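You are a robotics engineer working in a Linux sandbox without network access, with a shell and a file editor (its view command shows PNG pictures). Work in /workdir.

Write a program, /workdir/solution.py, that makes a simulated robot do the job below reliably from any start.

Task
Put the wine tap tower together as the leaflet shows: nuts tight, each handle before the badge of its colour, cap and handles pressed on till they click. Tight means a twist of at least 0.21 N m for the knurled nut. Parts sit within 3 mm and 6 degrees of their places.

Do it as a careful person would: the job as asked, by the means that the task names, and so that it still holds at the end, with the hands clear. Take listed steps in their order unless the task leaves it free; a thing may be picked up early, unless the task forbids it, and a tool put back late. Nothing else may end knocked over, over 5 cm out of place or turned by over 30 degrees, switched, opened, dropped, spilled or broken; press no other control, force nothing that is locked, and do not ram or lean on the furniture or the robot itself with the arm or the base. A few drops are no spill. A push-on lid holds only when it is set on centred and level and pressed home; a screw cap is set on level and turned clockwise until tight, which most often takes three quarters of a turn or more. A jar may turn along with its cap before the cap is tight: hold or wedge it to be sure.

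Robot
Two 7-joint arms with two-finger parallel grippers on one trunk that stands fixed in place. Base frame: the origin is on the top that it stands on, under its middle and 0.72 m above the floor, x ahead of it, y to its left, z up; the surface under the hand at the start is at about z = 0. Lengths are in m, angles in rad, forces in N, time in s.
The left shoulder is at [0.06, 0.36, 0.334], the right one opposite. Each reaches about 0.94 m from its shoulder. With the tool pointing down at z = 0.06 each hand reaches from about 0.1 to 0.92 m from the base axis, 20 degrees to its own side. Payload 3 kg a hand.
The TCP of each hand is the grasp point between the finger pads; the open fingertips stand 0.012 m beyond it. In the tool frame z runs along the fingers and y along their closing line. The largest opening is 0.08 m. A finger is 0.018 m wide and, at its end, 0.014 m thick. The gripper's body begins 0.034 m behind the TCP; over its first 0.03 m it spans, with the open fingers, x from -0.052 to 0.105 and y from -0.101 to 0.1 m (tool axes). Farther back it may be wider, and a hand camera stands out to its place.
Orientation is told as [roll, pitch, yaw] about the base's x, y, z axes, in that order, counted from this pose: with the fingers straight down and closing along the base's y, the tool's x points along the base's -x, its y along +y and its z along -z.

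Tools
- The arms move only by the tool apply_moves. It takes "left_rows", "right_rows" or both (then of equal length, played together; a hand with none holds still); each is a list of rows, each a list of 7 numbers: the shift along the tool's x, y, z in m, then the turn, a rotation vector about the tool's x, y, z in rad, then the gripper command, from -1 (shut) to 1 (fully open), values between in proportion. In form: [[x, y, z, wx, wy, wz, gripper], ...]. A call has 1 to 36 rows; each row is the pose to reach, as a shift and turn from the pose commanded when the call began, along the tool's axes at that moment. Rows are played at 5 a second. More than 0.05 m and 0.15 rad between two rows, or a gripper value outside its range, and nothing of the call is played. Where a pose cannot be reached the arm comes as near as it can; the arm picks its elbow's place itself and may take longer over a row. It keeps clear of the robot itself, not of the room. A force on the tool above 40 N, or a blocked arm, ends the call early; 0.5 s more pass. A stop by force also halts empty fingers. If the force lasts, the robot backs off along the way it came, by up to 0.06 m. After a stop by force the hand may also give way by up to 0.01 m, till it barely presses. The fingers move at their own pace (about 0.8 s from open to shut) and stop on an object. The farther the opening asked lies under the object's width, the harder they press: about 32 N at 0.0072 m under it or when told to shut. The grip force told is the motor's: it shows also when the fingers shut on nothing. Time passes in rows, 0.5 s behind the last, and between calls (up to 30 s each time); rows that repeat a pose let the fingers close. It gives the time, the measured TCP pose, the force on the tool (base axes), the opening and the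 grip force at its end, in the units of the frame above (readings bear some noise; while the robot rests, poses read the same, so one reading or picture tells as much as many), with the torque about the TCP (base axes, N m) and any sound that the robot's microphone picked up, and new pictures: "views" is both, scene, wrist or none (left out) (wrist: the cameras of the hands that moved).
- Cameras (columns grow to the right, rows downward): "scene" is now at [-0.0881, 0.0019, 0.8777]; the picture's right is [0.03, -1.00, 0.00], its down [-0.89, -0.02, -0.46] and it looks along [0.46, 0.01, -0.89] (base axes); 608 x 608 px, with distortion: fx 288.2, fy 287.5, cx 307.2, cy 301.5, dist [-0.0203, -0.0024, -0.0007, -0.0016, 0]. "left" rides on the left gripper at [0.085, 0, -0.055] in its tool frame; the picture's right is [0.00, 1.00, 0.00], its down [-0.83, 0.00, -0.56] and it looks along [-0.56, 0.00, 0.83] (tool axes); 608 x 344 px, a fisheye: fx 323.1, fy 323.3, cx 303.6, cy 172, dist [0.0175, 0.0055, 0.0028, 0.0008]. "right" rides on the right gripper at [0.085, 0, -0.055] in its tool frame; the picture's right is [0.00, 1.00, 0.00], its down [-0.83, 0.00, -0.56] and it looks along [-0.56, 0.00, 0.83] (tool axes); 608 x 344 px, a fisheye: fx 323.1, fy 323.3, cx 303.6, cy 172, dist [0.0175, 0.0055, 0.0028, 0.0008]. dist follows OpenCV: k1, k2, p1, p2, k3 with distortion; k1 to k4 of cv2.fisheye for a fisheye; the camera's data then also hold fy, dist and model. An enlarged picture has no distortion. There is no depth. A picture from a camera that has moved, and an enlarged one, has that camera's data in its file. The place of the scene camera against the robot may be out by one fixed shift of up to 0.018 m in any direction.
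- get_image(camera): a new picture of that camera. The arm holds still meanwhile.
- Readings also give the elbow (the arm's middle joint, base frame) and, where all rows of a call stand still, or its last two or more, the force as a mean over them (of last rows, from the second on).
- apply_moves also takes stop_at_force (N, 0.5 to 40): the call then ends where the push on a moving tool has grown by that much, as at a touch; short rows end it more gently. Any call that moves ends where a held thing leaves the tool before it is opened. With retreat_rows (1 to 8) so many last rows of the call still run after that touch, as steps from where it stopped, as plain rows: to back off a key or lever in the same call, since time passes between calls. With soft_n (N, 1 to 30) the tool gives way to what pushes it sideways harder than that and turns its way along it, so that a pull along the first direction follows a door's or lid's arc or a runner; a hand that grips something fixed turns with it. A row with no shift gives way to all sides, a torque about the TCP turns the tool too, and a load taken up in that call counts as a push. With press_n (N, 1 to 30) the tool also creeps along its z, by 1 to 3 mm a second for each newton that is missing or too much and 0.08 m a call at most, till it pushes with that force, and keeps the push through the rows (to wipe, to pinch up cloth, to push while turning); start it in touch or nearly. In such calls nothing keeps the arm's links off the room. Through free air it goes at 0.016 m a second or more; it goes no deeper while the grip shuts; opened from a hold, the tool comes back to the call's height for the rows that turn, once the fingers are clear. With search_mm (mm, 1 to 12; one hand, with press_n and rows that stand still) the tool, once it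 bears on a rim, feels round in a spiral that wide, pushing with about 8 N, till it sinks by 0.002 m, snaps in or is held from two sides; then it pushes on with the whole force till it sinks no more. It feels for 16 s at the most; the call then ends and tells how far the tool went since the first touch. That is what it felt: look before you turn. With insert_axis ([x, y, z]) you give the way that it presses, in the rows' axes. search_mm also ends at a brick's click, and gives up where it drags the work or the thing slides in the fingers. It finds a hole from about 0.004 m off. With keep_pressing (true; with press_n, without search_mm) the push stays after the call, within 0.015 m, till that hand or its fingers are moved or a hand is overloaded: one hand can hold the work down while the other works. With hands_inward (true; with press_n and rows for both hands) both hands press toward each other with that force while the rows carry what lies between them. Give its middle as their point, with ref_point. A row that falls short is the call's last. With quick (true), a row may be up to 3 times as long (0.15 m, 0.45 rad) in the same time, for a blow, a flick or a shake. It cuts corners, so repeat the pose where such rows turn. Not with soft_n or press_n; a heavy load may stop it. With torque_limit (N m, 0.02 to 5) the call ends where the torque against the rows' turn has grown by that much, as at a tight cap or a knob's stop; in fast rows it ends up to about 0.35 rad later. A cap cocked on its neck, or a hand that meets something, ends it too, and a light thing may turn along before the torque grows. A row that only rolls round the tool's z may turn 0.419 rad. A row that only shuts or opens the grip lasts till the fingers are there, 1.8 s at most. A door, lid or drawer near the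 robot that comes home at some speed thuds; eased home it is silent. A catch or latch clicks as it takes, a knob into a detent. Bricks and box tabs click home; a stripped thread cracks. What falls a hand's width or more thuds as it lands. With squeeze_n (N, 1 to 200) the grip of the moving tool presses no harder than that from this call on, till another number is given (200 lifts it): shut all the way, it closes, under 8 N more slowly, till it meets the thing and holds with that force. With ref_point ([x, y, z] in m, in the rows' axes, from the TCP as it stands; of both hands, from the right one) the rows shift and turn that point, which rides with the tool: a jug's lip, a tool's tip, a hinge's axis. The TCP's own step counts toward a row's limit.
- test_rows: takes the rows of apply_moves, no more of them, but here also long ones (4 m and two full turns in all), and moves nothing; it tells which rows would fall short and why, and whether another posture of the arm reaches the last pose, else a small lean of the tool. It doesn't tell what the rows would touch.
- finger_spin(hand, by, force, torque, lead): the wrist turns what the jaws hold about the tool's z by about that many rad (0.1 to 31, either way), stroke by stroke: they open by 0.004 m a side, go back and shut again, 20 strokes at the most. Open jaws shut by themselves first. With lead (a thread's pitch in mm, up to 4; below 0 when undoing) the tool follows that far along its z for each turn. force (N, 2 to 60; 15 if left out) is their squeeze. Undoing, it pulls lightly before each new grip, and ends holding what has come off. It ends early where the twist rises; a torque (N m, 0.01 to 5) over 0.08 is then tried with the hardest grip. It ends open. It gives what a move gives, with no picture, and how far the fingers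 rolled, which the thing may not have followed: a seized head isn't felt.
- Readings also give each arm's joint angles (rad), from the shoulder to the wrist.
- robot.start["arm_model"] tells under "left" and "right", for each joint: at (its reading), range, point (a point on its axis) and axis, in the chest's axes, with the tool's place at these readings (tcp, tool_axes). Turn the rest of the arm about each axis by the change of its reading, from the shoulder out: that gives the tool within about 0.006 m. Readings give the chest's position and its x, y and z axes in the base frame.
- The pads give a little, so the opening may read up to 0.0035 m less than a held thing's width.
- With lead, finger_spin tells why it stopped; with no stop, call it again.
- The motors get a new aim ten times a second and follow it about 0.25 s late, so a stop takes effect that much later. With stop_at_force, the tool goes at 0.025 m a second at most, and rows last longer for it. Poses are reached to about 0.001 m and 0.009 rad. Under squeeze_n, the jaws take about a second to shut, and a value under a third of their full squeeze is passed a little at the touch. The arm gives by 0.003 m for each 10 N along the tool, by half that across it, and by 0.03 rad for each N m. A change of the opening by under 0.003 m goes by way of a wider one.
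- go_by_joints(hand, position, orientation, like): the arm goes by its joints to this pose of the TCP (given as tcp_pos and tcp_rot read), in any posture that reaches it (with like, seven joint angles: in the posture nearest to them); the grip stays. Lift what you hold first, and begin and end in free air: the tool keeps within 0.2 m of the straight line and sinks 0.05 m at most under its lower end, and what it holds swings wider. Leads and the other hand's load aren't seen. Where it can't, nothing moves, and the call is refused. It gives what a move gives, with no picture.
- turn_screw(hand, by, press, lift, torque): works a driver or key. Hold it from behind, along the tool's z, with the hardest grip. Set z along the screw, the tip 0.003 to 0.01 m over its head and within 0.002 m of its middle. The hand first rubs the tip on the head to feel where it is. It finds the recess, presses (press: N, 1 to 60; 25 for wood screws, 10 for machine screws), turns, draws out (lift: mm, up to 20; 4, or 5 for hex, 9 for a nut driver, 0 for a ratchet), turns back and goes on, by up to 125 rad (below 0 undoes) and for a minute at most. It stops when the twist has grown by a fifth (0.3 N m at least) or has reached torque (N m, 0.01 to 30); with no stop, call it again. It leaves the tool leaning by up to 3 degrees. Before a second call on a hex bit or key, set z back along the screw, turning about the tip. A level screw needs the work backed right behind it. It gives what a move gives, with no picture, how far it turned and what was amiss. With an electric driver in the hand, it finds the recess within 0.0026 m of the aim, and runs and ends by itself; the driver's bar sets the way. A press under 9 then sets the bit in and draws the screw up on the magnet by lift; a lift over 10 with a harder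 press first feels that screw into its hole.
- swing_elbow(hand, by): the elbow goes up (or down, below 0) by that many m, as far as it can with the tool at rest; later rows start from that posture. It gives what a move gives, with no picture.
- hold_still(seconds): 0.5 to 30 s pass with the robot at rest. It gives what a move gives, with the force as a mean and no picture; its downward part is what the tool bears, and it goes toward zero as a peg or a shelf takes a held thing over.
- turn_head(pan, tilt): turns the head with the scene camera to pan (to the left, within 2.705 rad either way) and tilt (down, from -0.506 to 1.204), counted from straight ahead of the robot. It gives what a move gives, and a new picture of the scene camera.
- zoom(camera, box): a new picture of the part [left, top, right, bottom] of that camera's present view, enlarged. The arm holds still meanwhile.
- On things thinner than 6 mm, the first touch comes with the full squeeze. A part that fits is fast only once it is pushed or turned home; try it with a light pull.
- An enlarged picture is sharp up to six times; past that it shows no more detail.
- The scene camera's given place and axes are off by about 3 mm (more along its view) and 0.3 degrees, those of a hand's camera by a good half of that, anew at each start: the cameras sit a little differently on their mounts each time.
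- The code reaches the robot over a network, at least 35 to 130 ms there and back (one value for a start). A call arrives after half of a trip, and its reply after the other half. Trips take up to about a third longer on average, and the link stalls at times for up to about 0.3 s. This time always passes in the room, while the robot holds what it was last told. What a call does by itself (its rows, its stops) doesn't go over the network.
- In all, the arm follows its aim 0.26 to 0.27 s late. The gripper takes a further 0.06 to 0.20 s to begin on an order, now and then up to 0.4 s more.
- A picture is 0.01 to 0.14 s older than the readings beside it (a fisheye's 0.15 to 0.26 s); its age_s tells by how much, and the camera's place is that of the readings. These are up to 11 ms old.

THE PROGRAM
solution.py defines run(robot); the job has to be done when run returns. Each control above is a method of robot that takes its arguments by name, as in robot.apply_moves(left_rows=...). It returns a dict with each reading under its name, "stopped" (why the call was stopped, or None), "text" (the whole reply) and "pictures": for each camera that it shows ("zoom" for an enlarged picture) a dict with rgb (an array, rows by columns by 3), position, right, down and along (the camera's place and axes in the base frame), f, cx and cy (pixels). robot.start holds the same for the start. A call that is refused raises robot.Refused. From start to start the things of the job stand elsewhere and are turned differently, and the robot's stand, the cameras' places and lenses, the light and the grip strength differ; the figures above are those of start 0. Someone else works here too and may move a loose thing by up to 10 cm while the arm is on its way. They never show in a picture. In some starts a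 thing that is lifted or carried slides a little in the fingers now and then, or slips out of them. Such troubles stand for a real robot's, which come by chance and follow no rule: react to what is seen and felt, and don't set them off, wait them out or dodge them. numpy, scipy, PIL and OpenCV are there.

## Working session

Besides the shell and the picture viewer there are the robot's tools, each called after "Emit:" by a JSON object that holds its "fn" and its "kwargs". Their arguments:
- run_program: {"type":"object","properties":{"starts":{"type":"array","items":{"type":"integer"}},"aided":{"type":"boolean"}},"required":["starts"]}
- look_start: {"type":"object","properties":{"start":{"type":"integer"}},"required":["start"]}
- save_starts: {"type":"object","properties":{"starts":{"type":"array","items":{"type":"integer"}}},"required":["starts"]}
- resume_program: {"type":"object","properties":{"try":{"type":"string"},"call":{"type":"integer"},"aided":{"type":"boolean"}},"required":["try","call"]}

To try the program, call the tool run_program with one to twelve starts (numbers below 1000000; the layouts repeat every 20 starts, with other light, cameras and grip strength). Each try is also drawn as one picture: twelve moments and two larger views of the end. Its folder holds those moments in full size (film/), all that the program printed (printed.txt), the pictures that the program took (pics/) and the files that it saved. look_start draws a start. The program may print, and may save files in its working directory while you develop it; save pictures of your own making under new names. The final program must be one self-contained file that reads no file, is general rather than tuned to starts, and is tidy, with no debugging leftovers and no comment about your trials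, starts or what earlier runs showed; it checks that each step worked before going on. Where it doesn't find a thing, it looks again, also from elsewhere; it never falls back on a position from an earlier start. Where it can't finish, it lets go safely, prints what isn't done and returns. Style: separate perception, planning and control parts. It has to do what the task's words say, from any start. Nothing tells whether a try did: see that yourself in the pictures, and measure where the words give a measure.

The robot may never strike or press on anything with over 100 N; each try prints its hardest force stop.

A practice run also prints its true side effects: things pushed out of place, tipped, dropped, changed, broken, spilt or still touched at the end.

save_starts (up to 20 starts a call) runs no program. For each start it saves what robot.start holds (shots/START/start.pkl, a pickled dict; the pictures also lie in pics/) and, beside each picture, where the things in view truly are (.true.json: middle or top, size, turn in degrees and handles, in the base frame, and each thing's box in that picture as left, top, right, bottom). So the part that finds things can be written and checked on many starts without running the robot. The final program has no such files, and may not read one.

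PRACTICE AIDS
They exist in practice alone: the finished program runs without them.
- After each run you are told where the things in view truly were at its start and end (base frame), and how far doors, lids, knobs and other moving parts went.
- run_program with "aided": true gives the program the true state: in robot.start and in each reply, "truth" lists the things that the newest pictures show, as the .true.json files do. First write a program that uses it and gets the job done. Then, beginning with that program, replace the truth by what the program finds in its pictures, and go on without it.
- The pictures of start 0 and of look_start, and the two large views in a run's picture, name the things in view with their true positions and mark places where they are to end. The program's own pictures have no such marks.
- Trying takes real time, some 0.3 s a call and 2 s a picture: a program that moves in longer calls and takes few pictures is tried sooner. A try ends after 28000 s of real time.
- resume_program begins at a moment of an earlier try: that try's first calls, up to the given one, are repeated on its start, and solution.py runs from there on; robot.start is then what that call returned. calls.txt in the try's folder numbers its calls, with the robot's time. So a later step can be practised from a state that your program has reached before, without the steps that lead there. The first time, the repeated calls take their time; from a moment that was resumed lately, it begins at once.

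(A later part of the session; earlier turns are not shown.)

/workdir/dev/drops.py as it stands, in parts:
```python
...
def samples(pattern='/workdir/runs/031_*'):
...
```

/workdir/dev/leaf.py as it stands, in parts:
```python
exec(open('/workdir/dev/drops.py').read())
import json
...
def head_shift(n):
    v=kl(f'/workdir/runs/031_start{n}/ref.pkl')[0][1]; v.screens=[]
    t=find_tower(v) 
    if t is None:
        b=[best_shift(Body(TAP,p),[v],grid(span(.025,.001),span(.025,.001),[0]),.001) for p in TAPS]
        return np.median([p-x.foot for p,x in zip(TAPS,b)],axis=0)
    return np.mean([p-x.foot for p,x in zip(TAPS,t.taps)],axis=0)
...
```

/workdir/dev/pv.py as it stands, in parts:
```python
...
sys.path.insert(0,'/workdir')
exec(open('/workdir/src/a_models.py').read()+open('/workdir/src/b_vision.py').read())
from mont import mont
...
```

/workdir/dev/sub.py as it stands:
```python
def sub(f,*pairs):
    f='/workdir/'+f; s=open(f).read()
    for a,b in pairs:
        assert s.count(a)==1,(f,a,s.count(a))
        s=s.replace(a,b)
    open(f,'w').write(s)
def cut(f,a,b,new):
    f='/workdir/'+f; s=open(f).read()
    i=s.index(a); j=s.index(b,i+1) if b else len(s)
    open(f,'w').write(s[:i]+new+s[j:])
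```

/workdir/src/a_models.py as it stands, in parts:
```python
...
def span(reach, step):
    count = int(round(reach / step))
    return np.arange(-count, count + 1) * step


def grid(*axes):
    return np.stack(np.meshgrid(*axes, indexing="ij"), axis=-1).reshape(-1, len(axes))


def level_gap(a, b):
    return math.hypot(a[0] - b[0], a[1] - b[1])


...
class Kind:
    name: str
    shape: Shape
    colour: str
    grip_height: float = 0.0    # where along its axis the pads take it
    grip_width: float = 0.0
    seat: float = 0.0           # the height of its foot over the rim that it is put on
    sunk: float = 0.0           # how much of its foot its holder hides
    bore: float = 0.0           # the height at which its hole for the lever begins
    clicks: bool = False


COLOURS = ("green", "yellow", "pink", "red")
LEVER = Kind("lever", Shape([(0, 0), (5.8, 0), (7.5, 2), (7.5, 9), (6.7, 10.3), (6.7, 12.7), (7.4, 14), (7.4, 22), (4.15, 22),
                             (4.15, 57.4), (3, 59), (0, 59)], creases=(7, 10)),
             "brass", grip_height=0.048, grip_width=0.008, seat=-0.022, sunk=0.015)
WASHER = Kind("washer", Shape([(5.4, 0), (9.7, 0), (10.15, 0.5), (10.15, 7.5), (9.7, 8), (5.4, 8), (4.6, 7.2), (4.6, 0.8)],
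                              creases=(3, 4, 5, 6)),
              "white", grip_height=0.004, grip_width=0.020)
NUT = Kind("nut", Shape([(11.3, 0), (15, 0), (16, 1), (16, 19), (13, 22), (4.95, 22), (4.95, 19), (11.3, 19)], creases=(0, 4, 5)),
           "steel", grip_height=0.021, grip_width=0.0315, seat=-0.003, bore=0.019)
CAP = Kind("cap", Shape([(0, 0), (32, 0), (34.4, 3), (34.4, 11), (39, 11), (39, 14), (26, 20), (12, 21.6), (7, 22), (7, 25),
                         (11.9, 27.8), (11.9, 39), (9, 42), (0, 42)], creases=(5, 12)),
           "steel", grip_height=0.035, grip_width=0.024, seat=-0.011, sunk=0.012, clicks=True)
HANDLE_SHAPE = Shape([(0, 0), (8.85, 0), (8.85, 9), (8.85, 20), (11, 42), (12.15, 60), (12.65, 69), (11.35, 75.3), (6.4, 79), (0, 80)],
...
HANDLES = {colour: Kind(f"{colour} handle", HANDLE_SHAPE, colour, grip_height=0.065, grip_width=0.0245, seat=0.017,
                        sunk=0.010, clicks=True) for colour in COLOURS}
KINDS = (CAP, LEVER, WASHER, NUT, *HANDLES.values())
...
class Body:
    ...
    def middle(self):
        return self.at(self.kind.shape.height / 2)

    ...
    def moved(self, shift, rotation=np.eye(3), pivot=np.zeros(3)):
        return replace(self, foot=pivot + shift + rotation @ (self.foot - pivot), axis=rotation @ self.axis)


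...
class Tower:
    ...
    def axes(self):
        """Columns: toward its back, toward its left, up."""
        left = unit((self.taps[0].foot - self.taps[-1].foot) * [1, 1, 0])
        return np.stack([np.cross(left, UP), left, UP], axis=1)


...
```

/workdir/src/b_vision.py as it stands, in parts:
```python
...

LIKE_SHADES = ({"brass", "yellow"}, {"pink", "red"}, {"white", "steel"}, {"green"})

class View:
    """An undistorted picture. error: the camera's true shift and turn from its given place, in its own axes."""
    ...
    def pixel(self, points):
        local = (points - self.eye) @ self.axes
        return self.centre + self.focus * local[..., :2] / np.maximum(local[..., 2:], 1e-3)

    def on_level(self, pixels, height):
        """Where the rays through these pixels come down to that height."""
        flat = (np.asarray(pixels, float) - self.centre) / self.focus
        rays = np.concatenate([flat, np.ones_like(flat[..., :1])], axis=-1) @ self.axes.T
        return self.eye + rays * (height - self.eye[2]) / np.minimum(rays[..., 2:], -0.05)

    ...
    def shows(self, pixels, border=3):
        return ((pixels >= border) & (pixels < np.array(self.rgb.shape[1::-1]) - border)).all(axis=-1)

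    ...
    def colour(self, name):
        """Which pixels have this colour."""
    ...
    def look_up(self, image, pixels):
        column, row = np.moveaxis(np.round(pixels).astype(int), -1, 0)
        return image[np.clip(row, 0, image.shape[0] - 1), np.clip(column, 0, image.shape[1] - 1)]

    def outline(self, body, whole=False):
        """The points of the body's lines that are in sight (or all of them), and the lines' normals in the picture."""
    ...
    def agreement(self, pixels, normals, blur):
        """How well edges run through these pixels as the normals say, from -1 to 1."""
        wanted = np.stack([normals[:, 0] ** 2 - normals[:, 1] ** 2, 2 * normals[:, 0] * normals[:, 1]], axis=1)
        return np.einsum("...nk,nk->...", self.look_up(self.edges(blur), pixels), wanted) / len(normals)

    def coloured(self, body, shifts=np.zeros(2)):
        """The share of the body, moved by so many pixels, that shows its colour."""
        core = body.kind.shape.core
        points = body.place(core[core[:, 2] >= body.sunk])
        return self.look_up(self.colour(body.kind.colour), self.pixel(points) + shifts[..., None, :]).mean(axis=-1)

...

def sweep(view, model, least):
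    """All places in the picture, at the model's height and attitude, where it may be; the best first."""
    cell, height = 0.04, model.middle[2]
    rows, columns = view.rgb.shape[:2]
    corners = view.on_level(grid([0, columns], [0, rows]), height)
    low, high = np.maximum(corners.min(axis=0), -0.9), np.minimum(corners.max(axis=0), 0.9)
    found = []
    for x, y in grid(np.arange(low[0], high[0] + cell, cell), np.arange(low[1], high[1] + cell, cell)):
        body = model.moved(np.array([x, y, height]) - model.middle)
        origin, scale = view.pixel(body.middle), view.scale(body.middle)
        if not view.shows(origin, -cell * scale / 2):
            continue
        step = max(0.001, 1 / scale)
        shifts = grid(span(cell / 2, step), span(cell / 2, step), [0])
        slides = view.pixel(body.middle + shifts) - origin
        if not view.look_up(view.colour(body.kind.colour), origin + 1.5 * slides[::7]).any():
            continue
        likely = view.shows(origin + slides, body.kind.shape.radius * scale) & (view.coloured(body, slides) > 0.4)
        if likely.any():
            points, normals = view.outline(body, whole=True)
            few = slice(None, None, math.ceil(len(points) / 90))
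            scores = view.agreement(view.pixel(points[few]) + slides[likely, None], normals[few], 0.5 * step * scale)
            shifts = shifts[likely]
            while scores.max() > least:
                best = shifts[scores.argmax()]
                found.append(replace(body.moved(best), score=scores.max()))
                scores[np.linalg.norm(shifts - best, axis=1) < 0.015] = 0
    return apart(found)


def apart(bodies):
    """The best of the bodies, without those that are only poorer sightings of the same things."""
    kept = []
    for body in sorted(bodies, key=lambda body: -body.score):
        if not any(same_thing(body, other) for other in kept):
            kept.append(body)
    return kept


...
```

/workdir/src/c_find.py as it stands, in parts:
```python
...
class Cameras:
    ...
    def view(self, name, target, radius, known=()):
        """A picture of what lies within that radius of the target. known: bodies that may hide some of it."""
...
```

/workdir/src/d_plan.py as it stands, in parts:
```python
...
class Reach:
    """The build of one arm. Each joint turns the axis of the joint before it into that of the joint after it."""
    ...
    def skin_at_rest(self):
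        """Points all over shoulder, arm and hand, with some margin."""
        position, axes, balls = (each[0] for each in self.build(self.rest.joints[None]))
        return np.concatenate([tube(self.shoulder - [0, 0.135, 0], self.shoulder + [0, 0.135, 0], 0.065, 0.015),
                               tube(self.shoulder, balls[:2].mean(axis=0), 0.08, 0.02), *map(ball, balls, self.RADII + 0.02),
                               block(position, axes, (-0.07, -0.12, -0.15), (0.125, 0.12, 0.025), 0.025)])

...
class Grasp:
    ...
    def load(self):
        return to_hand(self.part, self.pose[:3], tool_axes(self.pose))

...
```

View /tmp/m.png

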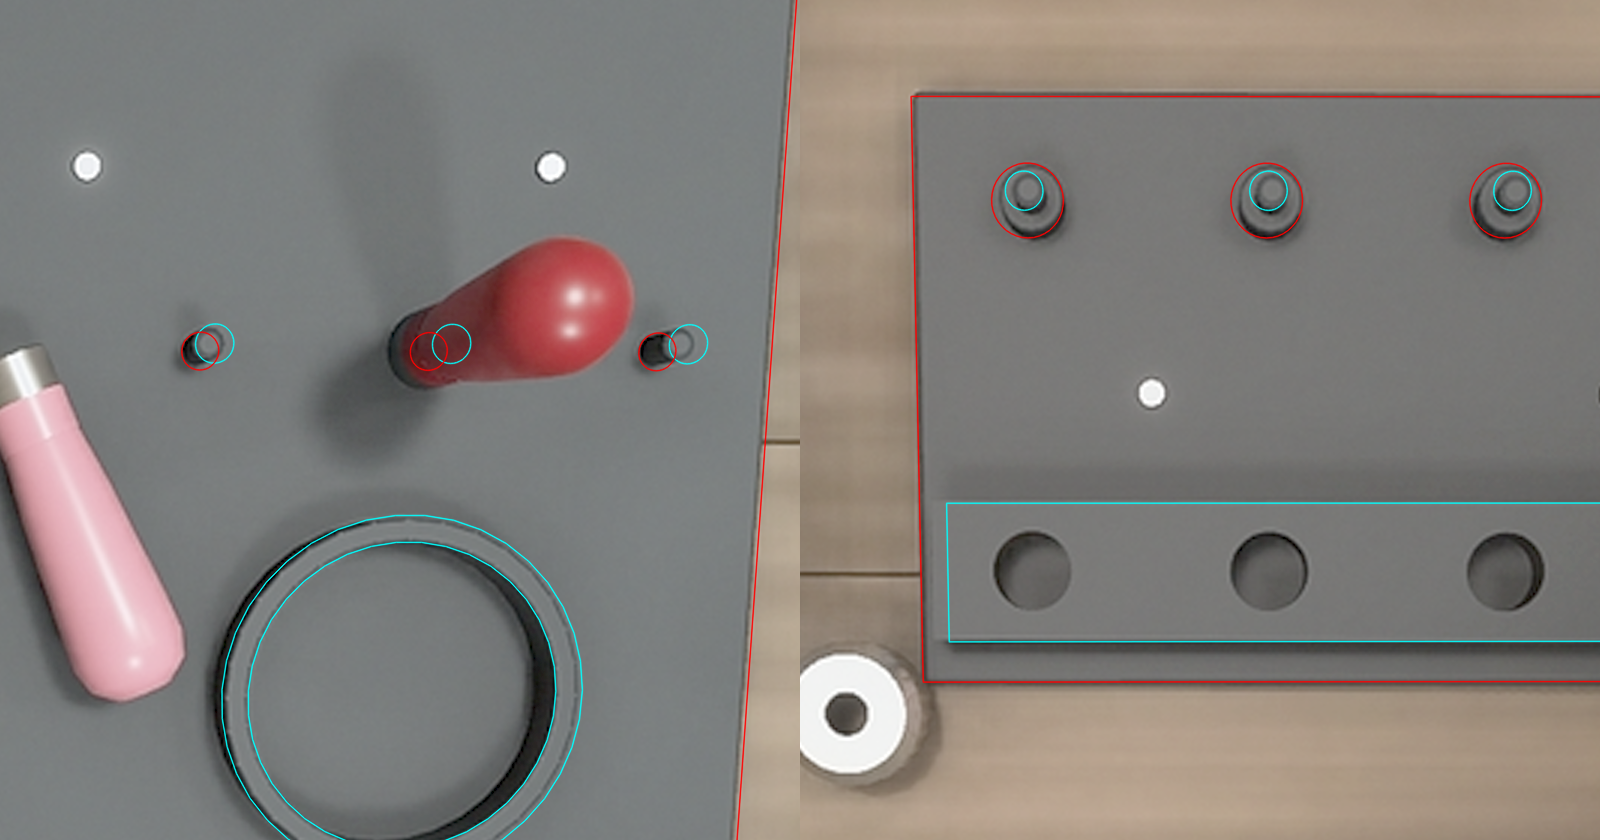

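```bash
cd /workdir && cp -r src src_029 && cat dev/sub.py && python3 - <<'E'
exec(open('/workdir/dev/drops.py').read())
S=samples()
def changed(before,after,blur,th):
    a,b=(cv2.GaussianBlur(v.tone,(0,0),blur) for v in (before,after)); k=np.ones((3,3),np.uint8)
    d=np.maximum(b-cv2.dilate(a,k),cv2.erode(a,k)-b).max(-1)
    return d
for s in S:
    out=[]
    t=s['truth']
    best=0; 
    for a,b in zip(s['prev'],s['heads']):
        d=changed(a,b,2.5,0)
        n,lab,st,cen=cv2.connectedComponentsWithStats((d>0.07).astype(np.uint8))
        for i in range(1,n):
            p=b.on_level(cen[i],0.015)
            if not any(level_gap(p,o[0])<0.02 for o in out): out.append((p,st[i,4],d[lab==i].max()))
        if t:
            u=b.pixel(np.array(t['centre']))
            if b.shows(u): best=max(best,d[max(0,int(u[1])-25):int(u[1])+25,max(0,int(u[0])-25):int(u[0])+25].max())
    src=[o for o in s['before'] if not any(np.linalg.norm(np.array(o['centre'])-q['centre'])<0.002 for q in s['now'])]+[o for o in s['now'] if not any(np.linalg.norm(np.array(o['centre'])-q['centre'])<0.002 for q in s['before'])]
    extra=[(np.round(p[:2],2).tolist(),int(a),round(float(m),2)) for p,a,m in out if not any(level_gap(p,o['centre'])<0.05 for o in src)]
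    if best<0.3 or extra: print(s['id'],s['kind'].name,t and t['centre'],round(float(best),2),extra[:5],len(extra))
E
```

```text
def sub(f,*pairs):
    f='/workdir/'+f; s=open(f).read()
    for a,b in pairs:
        assert s.count(a)==1,(f,a,s.count(a))
        s=s.replace(a,b)
    open(f,'w').write(s)
def cut(f,a,b,new):
    f='/workdir/'+f; s=open(f).read()
    i=s.index(a); j=s.index(b,i+1) if b else len(s)
    open(f,'w').write(s[:i]+new+s[j:])
0.0 cap None 0.0 [([0.4, -0.22], 482, 1.67), ([0.37, -0.22], 1, 0.07), ([0.4, -0.27], 11340, 1.71), ([0.21, -0.44], 2336, 0.71), ([0.09, -0.38], 2, 0.07)] 5
0.1 lever [0.333, 0.353, 0.052] 1.08 [([0.43, 0.22], 1, 0.07), ([0.31, 0.11], 2, 0.08), ([0.2, 0.3], 4, 0.08), ([0.34, 0.04], 3, 0.07)] 4
0.2 washer [0.348, 0.119, 0.017] 1.06 [([0.2, 0.32], 8, 0.08), ([0.2, 0.29], 10, 0.09), ([0.2, 0.27], 7, 0.09), ([0.5, -0.11], 23, 0.13), ([0.06, 0.23], 5, 0.07)] 6
0.3 nut [-0.418, 0.311, -0.698] 0.0 [([0.46, 0.27], 17, 0.09), ([0.46, 0.17], 13, 0.09), ([0.2, 0.29], 34, 0.12), ([0.5, -0.11], 19, 0.13), ([0.06, 0.21], 4, 0.09)] 9
0.4 lever [0.402, 0.382, 0.007] 1.42 [([0.23, 0.5], 33, 0.08), ([0.22, 0.45], 7, 0.07), ([0.21, 0.42], 283, 0.14), ([0.49, 0.22], 6, 0.09), ([0.34, -0.01], 11, 0.11)] 5
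0.5 washer [0.43, 0.273, 0.01] 0.73 [([0.46, 0.53], 2, 0.07), ([0.43, 0.22], 22, 0.1), ([0.33, 0.11], 3, 0.09), ([0.21, 0.42], 303, 0.15), ([0.2, 0.3], 14, 0.11)] 13
0.6 nut [0.283, -0.236, 0.019] 1.43 [([0.57, 0.63], 1, 0.09), ([0.55, 0.35], 2, 0.08), ([0.46, 0.56], 20, 0.08), ([0.46, 0.4], 19, 0.08), ([0.46, 0.33], 5, 0.09)] 44
0.7 red handle [0.342, -0.183, 0.019] 1.21 [([0.57, 0.63], 5, 0.13), ([0.46, 0.56], 3, 0.07), ([0.46, 0.5], 18, 0.09), ([0.46, 0.35], 28, 0.09), ([0.46, 0.33], 19, 0.1)] 36
0.9 yellow handle [0.356, -0.028, 0.053] 1.26 [([0.41, -0.09], 29, 0.09), ([0.41, -0.27], 33, 0.13), ([0.21, -0.45], 1677, 0.49), ([0.07, -0.39], 19, 0.1)] 4
1.0 cap None 0.0 [([0.41, -0.22], 560, 1.72), ([0.37, 0.05], 4, 0.1), ([0.4, -0.28], 14091, 1.77)] 3
1.1 lever [0.263, 0.36, 0.015] 1.15 [([0.36, 0.05], 31, 0.25)] 1
1.2 washer [0.359, 0.251, 0.004] 0.75 [([0.36, 0.31], 4, 0.07), ([0.25, 0.36], 1, 0.07), ([0.23, 0.49], 117, 0.09), ([0.22, 0.43], 454, 0.18)] 4
1.3 nut [0.266, -0.153, 0.016] 1.05 [([0.51, 0.24], 7, 0.08), ([0.36, 0.03], 2, 0.07), ([0.21, 0.14], 3, 0.07)] 3
1.4 lever [0.286, 0.39, 0.015] 1.01 [([0.42, 0.23], 7, 0.08), ([0.37, 0.05], 7, 0.11)] 2
1.5 washer [0.315, 0.338, 0.012] 1.25 [([0.42, 0.23], 7, 0.09)] 1
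1.7 red handle [0.423, -0.237, 0.027] 1.51 [([0.51, 0.11], 1, 0.07), ([0.48, 0.11], 25, 0.19), ([0.22, 0.42], 4, 0.07), ([0.33, -0.3], 133, 0.11), ([0.22, -0.45], 1689, 0.5)] 7
1.8 washer [0.317, 0.309, 0.012] 1.25 [([0.5, 0.11], 12, 0.14), ([0.36, 0.05], 19, 0.21), ([0.21, -0.08], 9, 0.08), ([0.22, -0.45], 1987, 0.62), ([0.07, -0.39], 35, 0.14)] 6
1.9 green handle [0.369, -0.152, 0.015] 1.24 [([0.51, -0.14], 2, 0.07), ([0.36, 0.05], 8, 0.09), ([0.36, 0.03], 26, 0.16), ([0.34, -0.0], 4, 0.09), ([0.32, -0.01], 1, 0.07)] 7
2.0 cap None 0.0 [([0.38, 0.11], 1, 0.08), ([0.35, 0.39], 14, 0.11), ([0.35, 0.34], 7, 0.08), ([0.41, -0.22], 5, 0.09), ([0.35, -0.03], 3, 0.08)] 12
2.1 lever [0.258, 0.362, 0.015] 1.16 [([0.26, 0.48], 57, 0.09), ([0.25, 0.42], 637, 0.38), ([0.09, 0.4], 202, 0.1), ([0.09, 0.38], 1, 0.07), ([0.08, 0.43], 47, 0.23)] 5
2.2 washer [0.305, 0.373, 0.018] 1.16 [([0.37, 0.4], 21, 0.08)] 1
2.3 nut [-0.28, -0.113, -0.698] 0.0 [([0.08, 0.42], 8, 0.08)] 1
2.4 lever [0.421, 0.121, 0.216] 1.5 [([0.57, 0.14], 292, 1.83), ([0.28, 0.12], 54, 0.18), ([0.25, 0.42], 413, 0.33), ([0.09, 0.39], 10, 0.08), ([0.08, 0.45], 30, 0.11)] 6
2.5 washer None 0.0 [([0.28, 0.28], 3, 0.08), ([0.25, 0.43], 21, 0.08), ([0.25, 0.41], 229, 0.26), ([0.08, 0.44], 23, 0.14), ([0.33, -0.01], 2, 0.07)] 5
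2.6 nut [0.238, -0.251, 0.019] 1.34 [([0.25, 0.41], 104, 0.15), ([0.08, 0.43], 23, 0.13)] 2
2.7 green handle [0.351, -0.227, 0.048] 0.93 [([0.35, -0.37], 146, 0.1), ([0.07, -0.47], 11, 0.12)] 2
2.8 washer [0.295, 0.071, 0.022] 1.08 [([0.37, 0.29], 45, 0.13), ([0.36, 0.02], 1, 0.07), ([0.34, 0.01], 10, 0.09)] 3
3.0 cap None 0.0 [([0.4, -0.22], 1804, 1.67), ([0.39, -0.24], 7967, 1.76), ([0.21, -0.41], 56, 0.08)] 3
3.1 lever [0.293, 0.302, 0.015] 1.07 [([0.35, 0.42], 46, 0.11)] 1
3.2 washer [0.382, 0.044, 0.009] 0.25 [] 0
3.4 lever [0.42, 0.406, 0.007] 1.15 [([0.57, 0.44], 1, 0.07)] 1
3.7 red handle [0.432, -0.018, 0.011] 1.01 [([0.46, 0.03], 5, 0.07), ([0.3, -0.2], 175, 0.14)] 2
3.9 yellow handle [0.614, -0.03, 0.011] 0.0 [([0.5, -0.11], 10, 0.08), ([0.33, -0.01], 20, 0.13), ([0.32, 0.01], 18, 0.14), ([0.26, -0.2], 380, 0.15)] 4
4.0 cap None 0.0 [([0.51, 0.12], 2, 0.07), ([0.41, -0.22], 1114, 1.59), ([0.38, -0.22], 26, 0.11), ([0.36, 0.02], 1, 0.07), ([0.34, 0.01], 49, 0.24)] 7
4.1 lever [0.297, 0.385, 0.015] 1.05 [([0.35, 0.0], 4, 0.09), ([0.23, -0.45], 1249, 0.33), ([0.21, -0.39], 9, 0.08), ([0.07, -0.39], 17, 0.08)] 4
4.3 nut [0.259, -0.057, 0.023] 0.97 [([0.3, 0.4], 85, 0.13), ([0.27, 0.38], 4, 0.07), ([0.22, 0.43], 4, 0.07), ([0.5, 0.12], 10, 0.09), ([0.36, 0.03], 54, 0.22)] 11
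4.4 lever [0.381, 0.388, 0.007] 1.43 [([0.2, 0.18], 5, 0.07), ([0.32, 0.0], 25, 0.14), ([0.23, -0.45], 912, 0.24)] 3
4.6 nut [0.235, -0.234, 0.019] 1.57 [([0.51, 0.25], 1, 0.07), ([0.35, 0.11], 1, 0.07), ([0.31, 0.4], 277, 0.49), ([0.28, 0.39], 49, 0.23), ([0.22, 0.44], 152, 0.11)] 7
4.7 green handle [0.352, -0.235, 0.048] 0.93 [([0.34, 0.0], 9, 0.12), ([0.41, -0.28], 43, 0.14), ([0.35, -0.36], 2, 0.07)] 3
4.9 yellow handle [0.344, -0.17, 0.02] 1.2 [([0.42, -0.11], 63, 0.19), ([0.37, -0.24], 111, 0.09), ([0.22, -0.41], 4, 0.07)] 3
5.0 cap None 0.0 [([0.42, -0.23], 159, 0.96), ([0.41, -0.29], 14692, 1.66), ([0.23, -0.44], 165, 0.11), ([0.07, -0.42], 39, 0.15)] 4
5.1 lever [0.435, 0.399, 0.007] 1.29 [([0.24, 0.44], 149, 0.19), ([0.23, 0.41], 138, 0.11), ([0.08, 0.41], 140, 0.14), ([0.08, 0.38], 35, 0.17)] 4
5.2 washer None 0.0 [([0.26, 0.28], 15, 0.09), ([0.24, 0.43], 14, 0.09), ([0.07, 0.41], 15, 0.09), ([0.33, -0.01], 1, 0.07)] 4
5.3 nut [-0.176, 0.05, -0.698] 0.0 [([0.24, 0.45], 1328, 0.47), ([0.08, 0.39], 20, 0.08), ([0.08, 0.41], 352, 0.22), ([0.07, 0.44], 4, 0.07)] 4
5.4 lever [0.463, 0.623, 0.007] 0.0 [([0.25, 0.49], 6, 0.08), ([0.24, 0.43], 538, 0.27), ([0.08, 0.4], 245, 0.17), ([0.07, 0.38], 35, 0.19), ([0.33, -0.01], 3, 0.07)] 5
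5.5 washer [0.301, 0.158, 0.022] 0.95 [([0.24, 0.43], 16, 0.09), ([0.07, 0.39], 34, 0.16)] 2
5.6 nut [0.298, -0.35, 0.019] 0.96 [([0.24, 0.43], 197, 0.21), ([0.23, 0.41], 99, 0.11), ([0.07, 0.41], 79, 0.14), ([0.33, -0.01], 2, 0.07), ([0.34, -0.22], 7, 0.08)] 5
5.7 red handle [0.384, -0.247, 0.026] 1.37 [([0.35, 0.02], 3, 0.08), ([0.33, 0.0], 32, 0.12), ([0.44, -0.3], 175, 0.16), ([0.45, -0.32], 17, 0.09), ([0.42, -0.34], 59, 0.09)] 9
5.8 washer [0.304, 0.339, 0.012] 0.99 [([0.25, -0.52], 33, 0.11), ([0.24, -0.46], 619, 0.19), ([0.08, -0.43], 19, 0.08), ([0.07, -0.45], 69, 0.12)] 4
5.9 pink handle None 0.0 [([0.25, -0.52], 22, 0.09), ([0.24, -0.46], 582, 0.18), ([0.08, -0.43], 18, 0.08), ([0.07, -0.45], 94, 0.13)] 4
6.0 cap None 0.0 [([0.42, -0.23], 144, 1.1), ([0.4, -0.23], 3, 0.08), ([0.41, -0.29], 14079, 1.79), ([0.24, -0.46], 1061, 0.35), ([0.21, -0.41], 29, 0.11)] 6
6.1 lever [0.415, 0.393, 0.007] 1.18 [([0.36, 0.4], 8, 0.07), ([0.36, 0.28], 15, 0.11), ([0.37, 0.01], 16, 0.11), ([0.33, -0.0], 12, 0.11), ([0.22, 0.08], 4, 0.1)] 7
6.2 washer [0.35, 0.057, 0.017] 1.11 [([0.36, 0.4], 42, 0.1), ([0.24, 0.44], 1209, 0.52), ([0.21, 0.23], 5, 0.07), ([0.09, 0.36], 2, 0.07), ([0.08, 0.4], 217, 0.11)] 11
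6.3 nut [0.227, -0.178, 0.019] 1.12 [([0.51, 0.21], 40, 0.17), ([0.36, 0.4], 2, 0.07), ([0.24, 0.43], 909, 0.41), ([0.21, 0.36], 7, 0.08), ([0.21, 0.34], 11, 0.08)] 12
6.4 lever [0.264, -0.033, 0.019] 1.17 [([0.51, 0.21], 32, 0.19), ([0.24, 0.43], 1, 0.07), ([0.21, 0.26], 4, 0.07), ([0.07, 0.39], 11, 0.09), ([0.52, 0.1], 3, 0.08)] 15
6.5 washer [0.307, 0.386, 0.012] 0.95 [([0.48, 0.11], 10, 0.08), ([0.46, 0.23], 15, 0.11), ([0.43, 0.11], 3, 0.08), ([0.37, 0.45], 4, 0.08), ([0.34, 0.11], 5, 0.08)] 24
6.6 nut [0.269, -0.406, 0.011] 0.78 [([0.51, 0.21], 43, 0.16), ([0.37, 0.01], 22, 0.12), ([0.36, 0.07], 2, 0.07), ([0.33, -0.0], 11, 0.11), ([0.22, 0.08], 2, 0.09)] 6
6.7 green handle [0.389, -0.131, 0.011] 1.11 [([0.51, 0.21], 60, 0.17), ([0.37, 0.01], 4, 0.1), ([0.34, 0.01], 19, 0.13), ([0.33, -0.02], 3, 0.08), ([0.22, 0.08], 9, 0.1)] 9
6.8 washer [0.276, 0.333, 0.018] 1.11 [([0.51, 0.21], 22, 0.12), ([0.36, 0.29], 136, 0.27), ([0.24, -0.46], 754, 0.25), ([0.07, -0.42], 44, 0.14)] 4
6.9 yellow handle [0.313, -0.019, 0.024] 1.21 [([0.51, 0.21], 10, 0.1), ([0.21, 0.23], 1, 0.07), ([0.07, 0.4], 23, 0.11), ([0.5, 0.03], 242, 0.08), ([0.43, -0.11], 33, 0.12)] 9
7.0 cap None 0.0 [([0.51, 0.23], 34, 0.26), ([0.36, 0.47], 23, 0.09), ([0.2, 0.4], 7, 0.08), ([0.2, 0.22], 2, 0.07), ([0.41, -0.22], 897, 1.71)] 11
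7.1 lever [0.421, 0.366, 0.007] 1.29 [([0.22, 0.47], 1234, 0.27), ([0.08, 0.38], 4, 0.09), ([0.36, 0.08], 8, 0.09), ([0.36, 0.02], 2, 0.07), ([0.07, -0.17], 11, 0.12)] 6
7.4 lever [0.338, 0.125, 0.02] 1.03 [([0.21, -0.44], 1896, 0.56)] 1
7.5 washer [0.296, 0.355, 0.012] 1.13 [([0.23, 0.52], 6, 0.07), ([0.22, 0.44], 257, 0.11), ([0.33, 0.01], 3, 0.08)] 3
7.7 green handle [0.352, -0.24, 0.048] 1.19 [([0.23, 0.52], 66, 0.08), ([0.23, 0.48], 3, 0.07), ([0.22, 0.44], 438, 0.16), ([0.34, 0.01], 6, 0.1), ([0.33, -0.35], 329, 0.2)] 7
7.9 yellow handle [0.407, -0.062, 0.011] 1.23 [([0.5, -0.12], 12, 0.09), ([0.43, -0.01], 5, 0.08), ([0.38, -0.11], 68, 0.09), ([0.37, -0.22], 15, 0.11), ([0.37, -0.25], 12, 0.08)] 6
9.0 cap None 0.0 [([0.41, -0.23], 92, 0.79), ([0.38, -0.28], 13692, 1.84), ([0.22, -0.44], 20, 0.08)] 3
9.1 lever [0.368, 0.237, 0.017] 1.21 [([0.35, 0.44], 12, 0.09), ([0.24, 0.46], 42, 0.11), ([0.23, 0.42], 93, 0.09), ([0.35, 0.01], 4, 0.08), ([0.34, -0.01], 10, 0.1)] 11
9.2 washer [0.195, 0.382, 0.01] 0.39 [([0.48, 0.23], 27, 0.11), ([0.47, 0.19], 1, 0.07), ([0.37, 0.21], 15, 0.08), ([0.36, 0.3], 23, 0.09), ([0.24, 0.49], 72, 0.1)] 11
9.3 nut [0.294, -0.349, 0.024] 1.21 [([0.24, 0.45], 28, 0.1)] 1
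9.4 lever [0.359, 0.263, 0.018] 1.27 [([0.57, 0.32], 37, 0.24), ([0.55, 0.29], 26, 0.09), ([0.52, 0.31], 5, 0.07), ([0.51, 0.28], 25, 0.09), ([0.49, 0.33], 1, 0.07)] 11
9.5 washer None 0.0 [([0.34, 0.45], 2, 0.07)] 1
9.7 green handle [0.305, -0.308, 0.048] 0.73 [([0.34, -0.01], 3, 0.08), ([0.38, -0.26], 1857, 0.79), ([0.38, -0.32], 368, 0.16), ([0.34, -0.25], 124, 0.25), ([0.25, -0.34], 1051, 0.18)] 8
9.9 yellow handle [0.39, -0.136, 0.015] 1.35 [([0.51, -0.13], 12, 0.08), ([0.39, -0.23], 2, 0.08), ([0.33, -0.25], 77, 0.11), ([0.07, -0.12], 4, 0.07)] 4
10.0 cap None 0.0 [([0.57, 0.05], 3000, 1.38), ([0.4, -0.22], 1859, 1.63), ([0.4, -0.24], 7941, 1.69), ([0.23, -0.44], 959, 0.25)] 4
10.3 nut [0.303, -0.277, 0.023] 1.18 [([0.34, 0.02], 1, 0.07), ([0.34, -0.0], 3, 0.07)] 2
10.4 lever [0.334, 0.094, 0.212] 1.27 [([0.46, 0.13], 1155, 1.27)] 1
10.6 nut [0.289, -0.156, 0.016] 0.68 [([0.29, 0.37], 2, 0.08), ([0.27, 0.37], 219, 0.33), ([0.24, 0.38], 81, 0.32), ([0.23, 0.47], 1677, 0.56), ([0.08, 0.42], 340, 0.19)] 7
10.7 green handle [0.226, -0.086, 0.024] 0.98 [([0.34, 0.11], 2, 0.07), ([0.54, -0.06], 16, 0.12), ([0.54, -0.11], 25, 0.13), ([0.44, 0.13], 1, 0.07), ([0.34, -0.0], 21, 0.13)] 5
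10.8 lever [0.381, 0.211, 0.007] 0.53 [([0.45, 0.34], 29, 0.15), ([0.45, 0.3], 14, 0.1), ([0.39, 0.35], 2, 0.07), ([0.23, 0.47], 1961, 0.67), ([0.09, 0.4], 2, 0.07)] 9
10.9 pink handle [0.352, -0.293, 0.048] 1.17 [([0.34, -0.0], 28, 0.14), ([0.34, -0.03], 4, 0.08), ([0.32, 0.01], 3, 0.08), ([0.22, -0.06], 18, 0.12), ([0.2, -0.11], 1, 0.07)] 5
11.0 cap None 0.0 [([0.41, -0.23], 93, 0.71), ([0.41, -0.3], 16690, 1.83), ([0.46, -0.3], 12, 0.08), ([0.22, -0.44], 225, 0.14)] 4
11.1 lever [0.331, 0.356, 0.052] 0.97 [([0.36, 0.02], 3, 0.1), ([0.32, -0.04], 11, 0.11)] 2
11.2 washer [0.282, 0.341, 0.012] 1.31 [([0.36, 0.4], 3, 0.07), ([0.24, 0.45], 169, 0.19), ([0.23, 0.42], 251, 0.13), ([0.08, 0.44], 4, 0.08)] 4
11.3 nut [0.188, -0.216, 0.011] 1.43 [([0.35, 0.06], 2, 0.08), ([0.27, -0.19], 47, 0.12), ([0.34, -0.27], 20, 0.08)] 3
11.4 lever [0.416, 0.393, 0.007] 0.94 [([0.24, 0.45], 4, 0.08)] 1
11.5 washer [0.542, 0.255, 0.007] 0.04 [([0.36, 0.01], 1, 0.07), ([0.34, -0.02], 4, 0.09), ([0.33, -0.04], 3, 0.07)] 3
11.6 nut [0.236, -0.171, 0.019] 1.24 [([0.35, 0.06], 1, 0.07), ([0.31, -0.03], 10, 0.1)] 2
11.7 green handle [0.34, -0.336, 0.019] 1.27 [([0.37, 0.02], 2, 0.08), ([0.47, -0.32], 93, 0.18), ([0.45, -0.3], 120, 0.14), ([0.45, -0.34], 171, 0.25), ([0.42, -0.33], 5, 0.08)] 6
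11.8 nut [0.287, -0.295, 0.019] 1.28 [([0.29, 0.36], 5, 0.08), ([0.22, -0.45], 2237, 0.81), ([0.16, -0.38], 6, 0.07), ([0.08, -0.41], 233, 0.15), ([0.07, -0.45], 292, 0.11)] 5
11.9 yellow handle [0.336, -0.147, 0.011] 0.94 [([0.51, -0.13], 7, 0.08), ([0.42, -0.12], 23, 0.11), ([0.33, -0.25], 110, 0.16), ([0.22, -0.45], 2100, 0.76), ([0.08, -0.4], 27, 0.08)] 6
12.0 cap None 0.0 [([0.51, 0.13], 3, 0.08), ([0.4, -0.22], 2927, 1.09), ([0.4, -0.24], 8217, 1.08), ([0.35, -0.23], 70, 0.11), ([0.24, -0.44], 1350, 0.32)] 7
12.1 lever [0.266, 0.375, 0.015] 1.07 [([0.34, 0.01], 3, 0.07), ([0.32, 0.02], 4, 0.08), ([0.23, -0.43], 2184, 0.54), ([0.08, -0.38], 60, 0.09), ([0.08, -0.42], 29, 0.07)] 7
12.3 nut [0.13, -0.227, 0.011] 1.25 [([0.28, 0.39], 1, 0.07), ([0.23, 0.46], 7, 0.08), ([0.07, 0.42], 5, 0.08), ([0.34, -0.25], 40, 0.1)] 4
12.4 lever [0.42, 0.272, 0.026] 1.62 [([0.24, 0.47], 20, 0.08), ([0.07, 0.43], 31, 0.1), ([0.07, 0.4], 1, 0.07)] 3
12.5 washer None 0.0 [] 0
12.9 yellow handle [0.346, -0.123, 0.026] 1.18 [([0.51, -0.1], 25, 0.09)] 1
```

```bash
cd /workdir && cat > /tmp/p1.py <<'E'
exec(open('/workdir/dev/sub.py').read())
sub('src/a_models.py',
('''    clicks: bool = False

''','''    clicks: bool = False
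    rests: tuple = ()           # the tilts in which it may lie after a fall, each with the number of headings to tell apart

'''),
('''seat=-0.022, sunk=0.015)''','''seat=-0.022, sunk=0.015, rests=((0.75, 16), (1.6, 32)))'''),
('''"white", grip_height=0.004, grip_width=0.020)''','''"white", grip_height=0.004, grip_width=0.020, rests=((0.5, 6), (1.0, 10), (1.57, 13)))'''),
('''seat=-0.003, bore=0.019)''','''seat=-0.003, bore=0.019,
           rests=((0.45, 6), (1.57, 24), (2.7, 6), (3.14, 1)))'''),
('''sunk=0.012, clicks=True)''','''sunk=0.012, clicks=True,
           rests=((0.18, 6), (0.4, 12), (2.3, 16), (3.14, 1)))'''),
('''sunk=0.010, clicks=True) for''','''sunk=0.010, clicks=True, rests=((1.52, 32),)) for'''))
cut('src/b_vision.py','def sweep(','def apart(','''def sweep(view, model, least, traces=None):
    """All places in the picture, at the model's height and attitude, where it may be; the best first.

    traces: points of the table that have changed. If they are given, the model has to cover some of them, whatever its colour.
    """
    cell, height = 0.04, model.middle[2]
    rows, columns = view.rgb.shape[:2]
    corners = view.on_level(grid([0, columns], [0, rows]), height)
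    low, high = np.maximum(corners.min(axis=0), -0.9), np.minimum(corners.max(axis=0), 0.9)
    leeway = 0.005 + model.kind.shape.height / 2
    found = []
    for x, y in grid(np.arange(low[0], high[0] + cell, cell), np.arange(low[1], high[1] + cell, cell)):
        body = model.moved(np.array([x, y, height]) - model.middle)
        origin, scale = view.pixel(body.middle), view.scale(body.middle)
        if not view.shows(origin, -cell * scale / 2) or traces is not None and traces.query([x, y])[0] > leeway + 0.7 * cell:
            continue
        step = max(0.001, 1 / scale)
        shifts = grid(span(cell / 2, step), span(cell / 2, step), [0])
        slides = view.pixel(body.middle + shifts) - origin
        likely = view.shows(origin + slides, body.kind.shape.radius * scale)
        if traces is not None:
            likely &= traces.query(shifts[:, :2] + [x, y], distance_upper_bound=leeway)[0] < leeway
        if traces is None or body.kind.colour not in GREYS:
            if not view.look_up(view.colour(body.kind.colour), origin + 1.5 * slides[::7]).any():
                continue
            likely &= view.coloured(body, slides) > 0.4
        if likely.any():
            points, normals = view.outline(body, whole=True)
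            few = slice(None, None, math.ceil(len(points) / 90))
            scores = view.agreement(view.pixel(points[few]) + slides[likely, None], normals[few], 0.5 * step * scale)
            shifts = shifts[likely]
            while scores.max() > least:
                best = shifts[scores.argmax()]
                found.append(replace(body.moved(best), score=scores.max()))
                scores[np.linalg.norm(shifts - best, axis=1) < 0.015] = 0
    return apart(found)


''')
sub('src/b_vision.py',('''LIKE_SHADES = ({"brass", "yellow"}, {"pink", "red"}, {"white", "steel"}, {"green"})''','''GREYS = {"white", "steel"}
LIKE_SHADES = ({"brass", "yellow"}, {"pink", "red"}, GREYS, {"green"})'''))
E
python3 /tmp/p1.py; cat > dev/fall.py <<'E'
__name__='x'
exec(open('/workdir/dev/leaf.py').read())
import os
def shifts_all():
    if not os.path.exists('/workdir/dev/hs.pkl'): pickle.dump({n:head_shift(n) for n in (0,1,2,3,4,5,6,7,9,10,11,12)},open('/workdir/dev/hs.pkl','wb'))
    return pickle.load(open('/workdir/dev/hs.pkl','rb'))
HS=shifts_all()
class FakeR:
    start=pickle.load(open('/workdir/shots/0/start.pkl','rb'))
RE={h:Reach(FakeR.start['arm_model'][h],np.array(FakeR.start['chest position'])) for h in('left','right')}
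RESTING=cKDTree(np.concatenate([r.skin_at_rest() for r in RE.values()]))
def traces_of(s):
    out=[]
    for a,b in zip(s['prev'],s['heads']):
        half=lambda v:View(dict(rgb=cv2.resize(v.rgb,None,fx=.5,fy=.5,interpolation=cv2.INTER_AREA),f=v.focus/2,cx=v.centre[0]/2-.25,cy=v.centre[1]/2-.25,position=v.eye+HS[int(s['id'].split('.')[0])],right=v.axes[:,0],down=v.axes[:,1],along=v.axes[:,2]),np.zeros(6),[])
        a,b=half(a),half(b)
        old,new=(cv2.GaussianBlur(v.tone,(0,0),1.3) for v in (a,b)); k=np.ones((3,3),np.uint8)
        ch=np.maximum(new-cv2.dilate(old,k),cv2.erode(old,k)-new).max(-1)
        p=b.on_level(np.argwhere(ch>0.15)[:,::-1],0.015)
        if len(p):
            rays=p[:,None]+(b.eye-p)[:,None]*np.linspace(0.2,0.8,40)[:,None]
            out.append(p[RESTING.query(rays,distance_upper_bound=0.05)[0].min(1)>0.015])
    return np.concatenate(out) if out else np.zeros((0,3))
E
python3 - <<'E'
exec(open('/workdir/dev/fall.py').read())
S=samples(); ne=0
for s in S:
    p=traces_of(s); t=s['truth']
    src=[o for o in s['before'] if not any(np.linalg.norm(np.array(o['centre'])-q['centre'])<0.002 for q in s['now'])]+[o for o in s['now'] if not any(np.linalg.norm(np.array(o['centre'])-q['centre'])<0.002 for q in s['before'])]
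    far=np.array([all(level_gap(x,o['centre'])>0.09 for o in src) for x in p],bool) if s['kind'] is not CAP else np.zeros(len(p),bool)
    n=t and int((np.linalg.norm(p[:,:2]-t['centre'][:2],axis=1)<0.03).sum())
    if far.sum()>4 or (t and n<40): print(s['id'],s['kind'].name,t and t['centre'],'hits',n,'extra',far.sum(),np.round(p[far][::max(1,far.sum()//2)][:2,:2],2).tolist())
E
```

```text
0.3 nut [-0.418, 0.311, -0.698] hits 0 extra 0 []
0.6 nut [0.283, -0.236, 0.019] hits 422 extra 17 [[0.34, 0.01], [0.33, 0.01]]
2.1 lever [0.258, 0.362, 0.015] hits 3 extra 0 []
2.3 nut [-0.28, -0.113, -0.698] hits 0 extra 0 []
2.4 lever [0.421, 0.121, 0.216] hits 0 extra 202 [[0.56, 0.16], [0.57, 0.16]]
3.9 yellow handle [0.614, -0.03, 0.011] hits 0 extra 0 []
4.6 nut [0.235, -0.234, 0.019] hits 432 extra 16 [[0.32, 0.39], [0.32, 0.39]]
5.3 nut [-0.176, 0.05, -0.698] hits 0 extra 0 []
6.5 washer [0.307, 0.386, 0.012] hits 89 extra 22 [[0.36, 0.03], [0.33, 0.02]]
6.6 nut [0.269, -0.406, 0.011] hits 3 extra 0 []
9.2 washer [0.195, 0.382, 0.01] hits 0 extra 0 []
9.4 lever [0.359, 0.263, 0.018] hits 867 extra 6 [[0.5, 0.25], [0.49, 0.25]]
10.4 lever [0.334, 0.094, 0.212] hits 0 extra 419 [[0.49, 0.13], [0.44, 0.13]]
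11.5 washer [0.542, 0.255, 0.007] hits 0 extra 0 []
```

```bash
cd /workdir && python3 - <<'E'
exec(open('/workdir/dev/sub.py').read())
cut('dev/fall.py','        p=b.on_level(np.argwhere(ch>0.15)','    return np.concatenate(out)','''        out.append(b.on_level(np.argwhere(cv2.morphologyEx(ch,cv2.MORPH_OPEN,np.ones((OP,OP),np.uint8))>TH)[:,::-1],0.015))
''')
sub('dev/fall.py',('def traces_of(s):','def traces_of(s,OP=5,TH=0.1):'))
E
python3 - <<'E'
exec(open('/workdir/dev/fall.py').read())
S=samples(); ne=0
for OP,TH in ((5,0.1),(3,0.15),(5,0.06)):
  print(OP,TH); miss=[];ex=[]
  for s in S:
    p=traces_of(s,OP,TH); t=s['truth']
    src=[o for o in s['before'] if not any(np.linalg.norm(np.array(o['centre'])-q['centre'])<0.002 for q in s['now'])]+[o for o in s['now'] if not any(np.linalg.norm(np.array(o['centre'])-q['centre'])<0.002 for q in s['before'])]
    far=np.array([all(level_gap(x,o['centre'])>0.09 for o in src) for x in p],bool) if s['kind'] is not CAP else np.zeros(len(p),bool)
    n=t and int((np.linalg.norm(p[:,:2]-t['centre'][:2],axis=1)<0.03).sum())
    if far.sum()>0: ex.append((s['id'],int(far.sum())))
    if t and n<40 and 0<t['centre'][2]<0.1: miss.append((s['id'],n))
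  print(' miss',miss,'\n extra',ex)
E
```

```text
5 0.1
 miss [('0.2', 38), ('3.9', 0), ('6.5', 0), ('7.5', 0), ('11.5', 0)] 
 extra [('1.8', 25), ('2.4', 208), ('7.4', 46), ('10.4', 414), ('10.8', 87), ('11.8', 276), ('11.9', 187)]
3 0.15
 miss [('3.9', 0), ('11.5', 0)] 
 extra [('0.5', 90), ('0.6', 112), ('0.7', 63), ('0.9', 80), ('1.7', 88), ('1.8', 143), ('2.4', 196), ('5.3', 15), ('6.1', 18), ('6.2', 6), ('7.1', 90), ('7.4', 112), ('9.1', 81), ('10.4', 408), ('10.6', 64), ('10.8', 132), ('11.8', 302), ('11.9', 275), ('12.1', 142)]
5 0.06
 miss [('3.9', 0), ('6.5', 0), ('7.5', 0), ('11.5', 0)] 
 extra [('0.5', 112), ('0.6', 89), ('0.7', 25), ('0.9', 91), ('1.7', 74), ('1.8', 172), ('2.4', 221), ('5.3', 68), ('6.9', 55), ('7.1', 100), ('7.4', 135), ('9.1', 71), ('10.4', 461), ('10.6', 60), ('10.8', 133), ('11.8', 470), ('11.9', 375), ('12.1', 253)]
```

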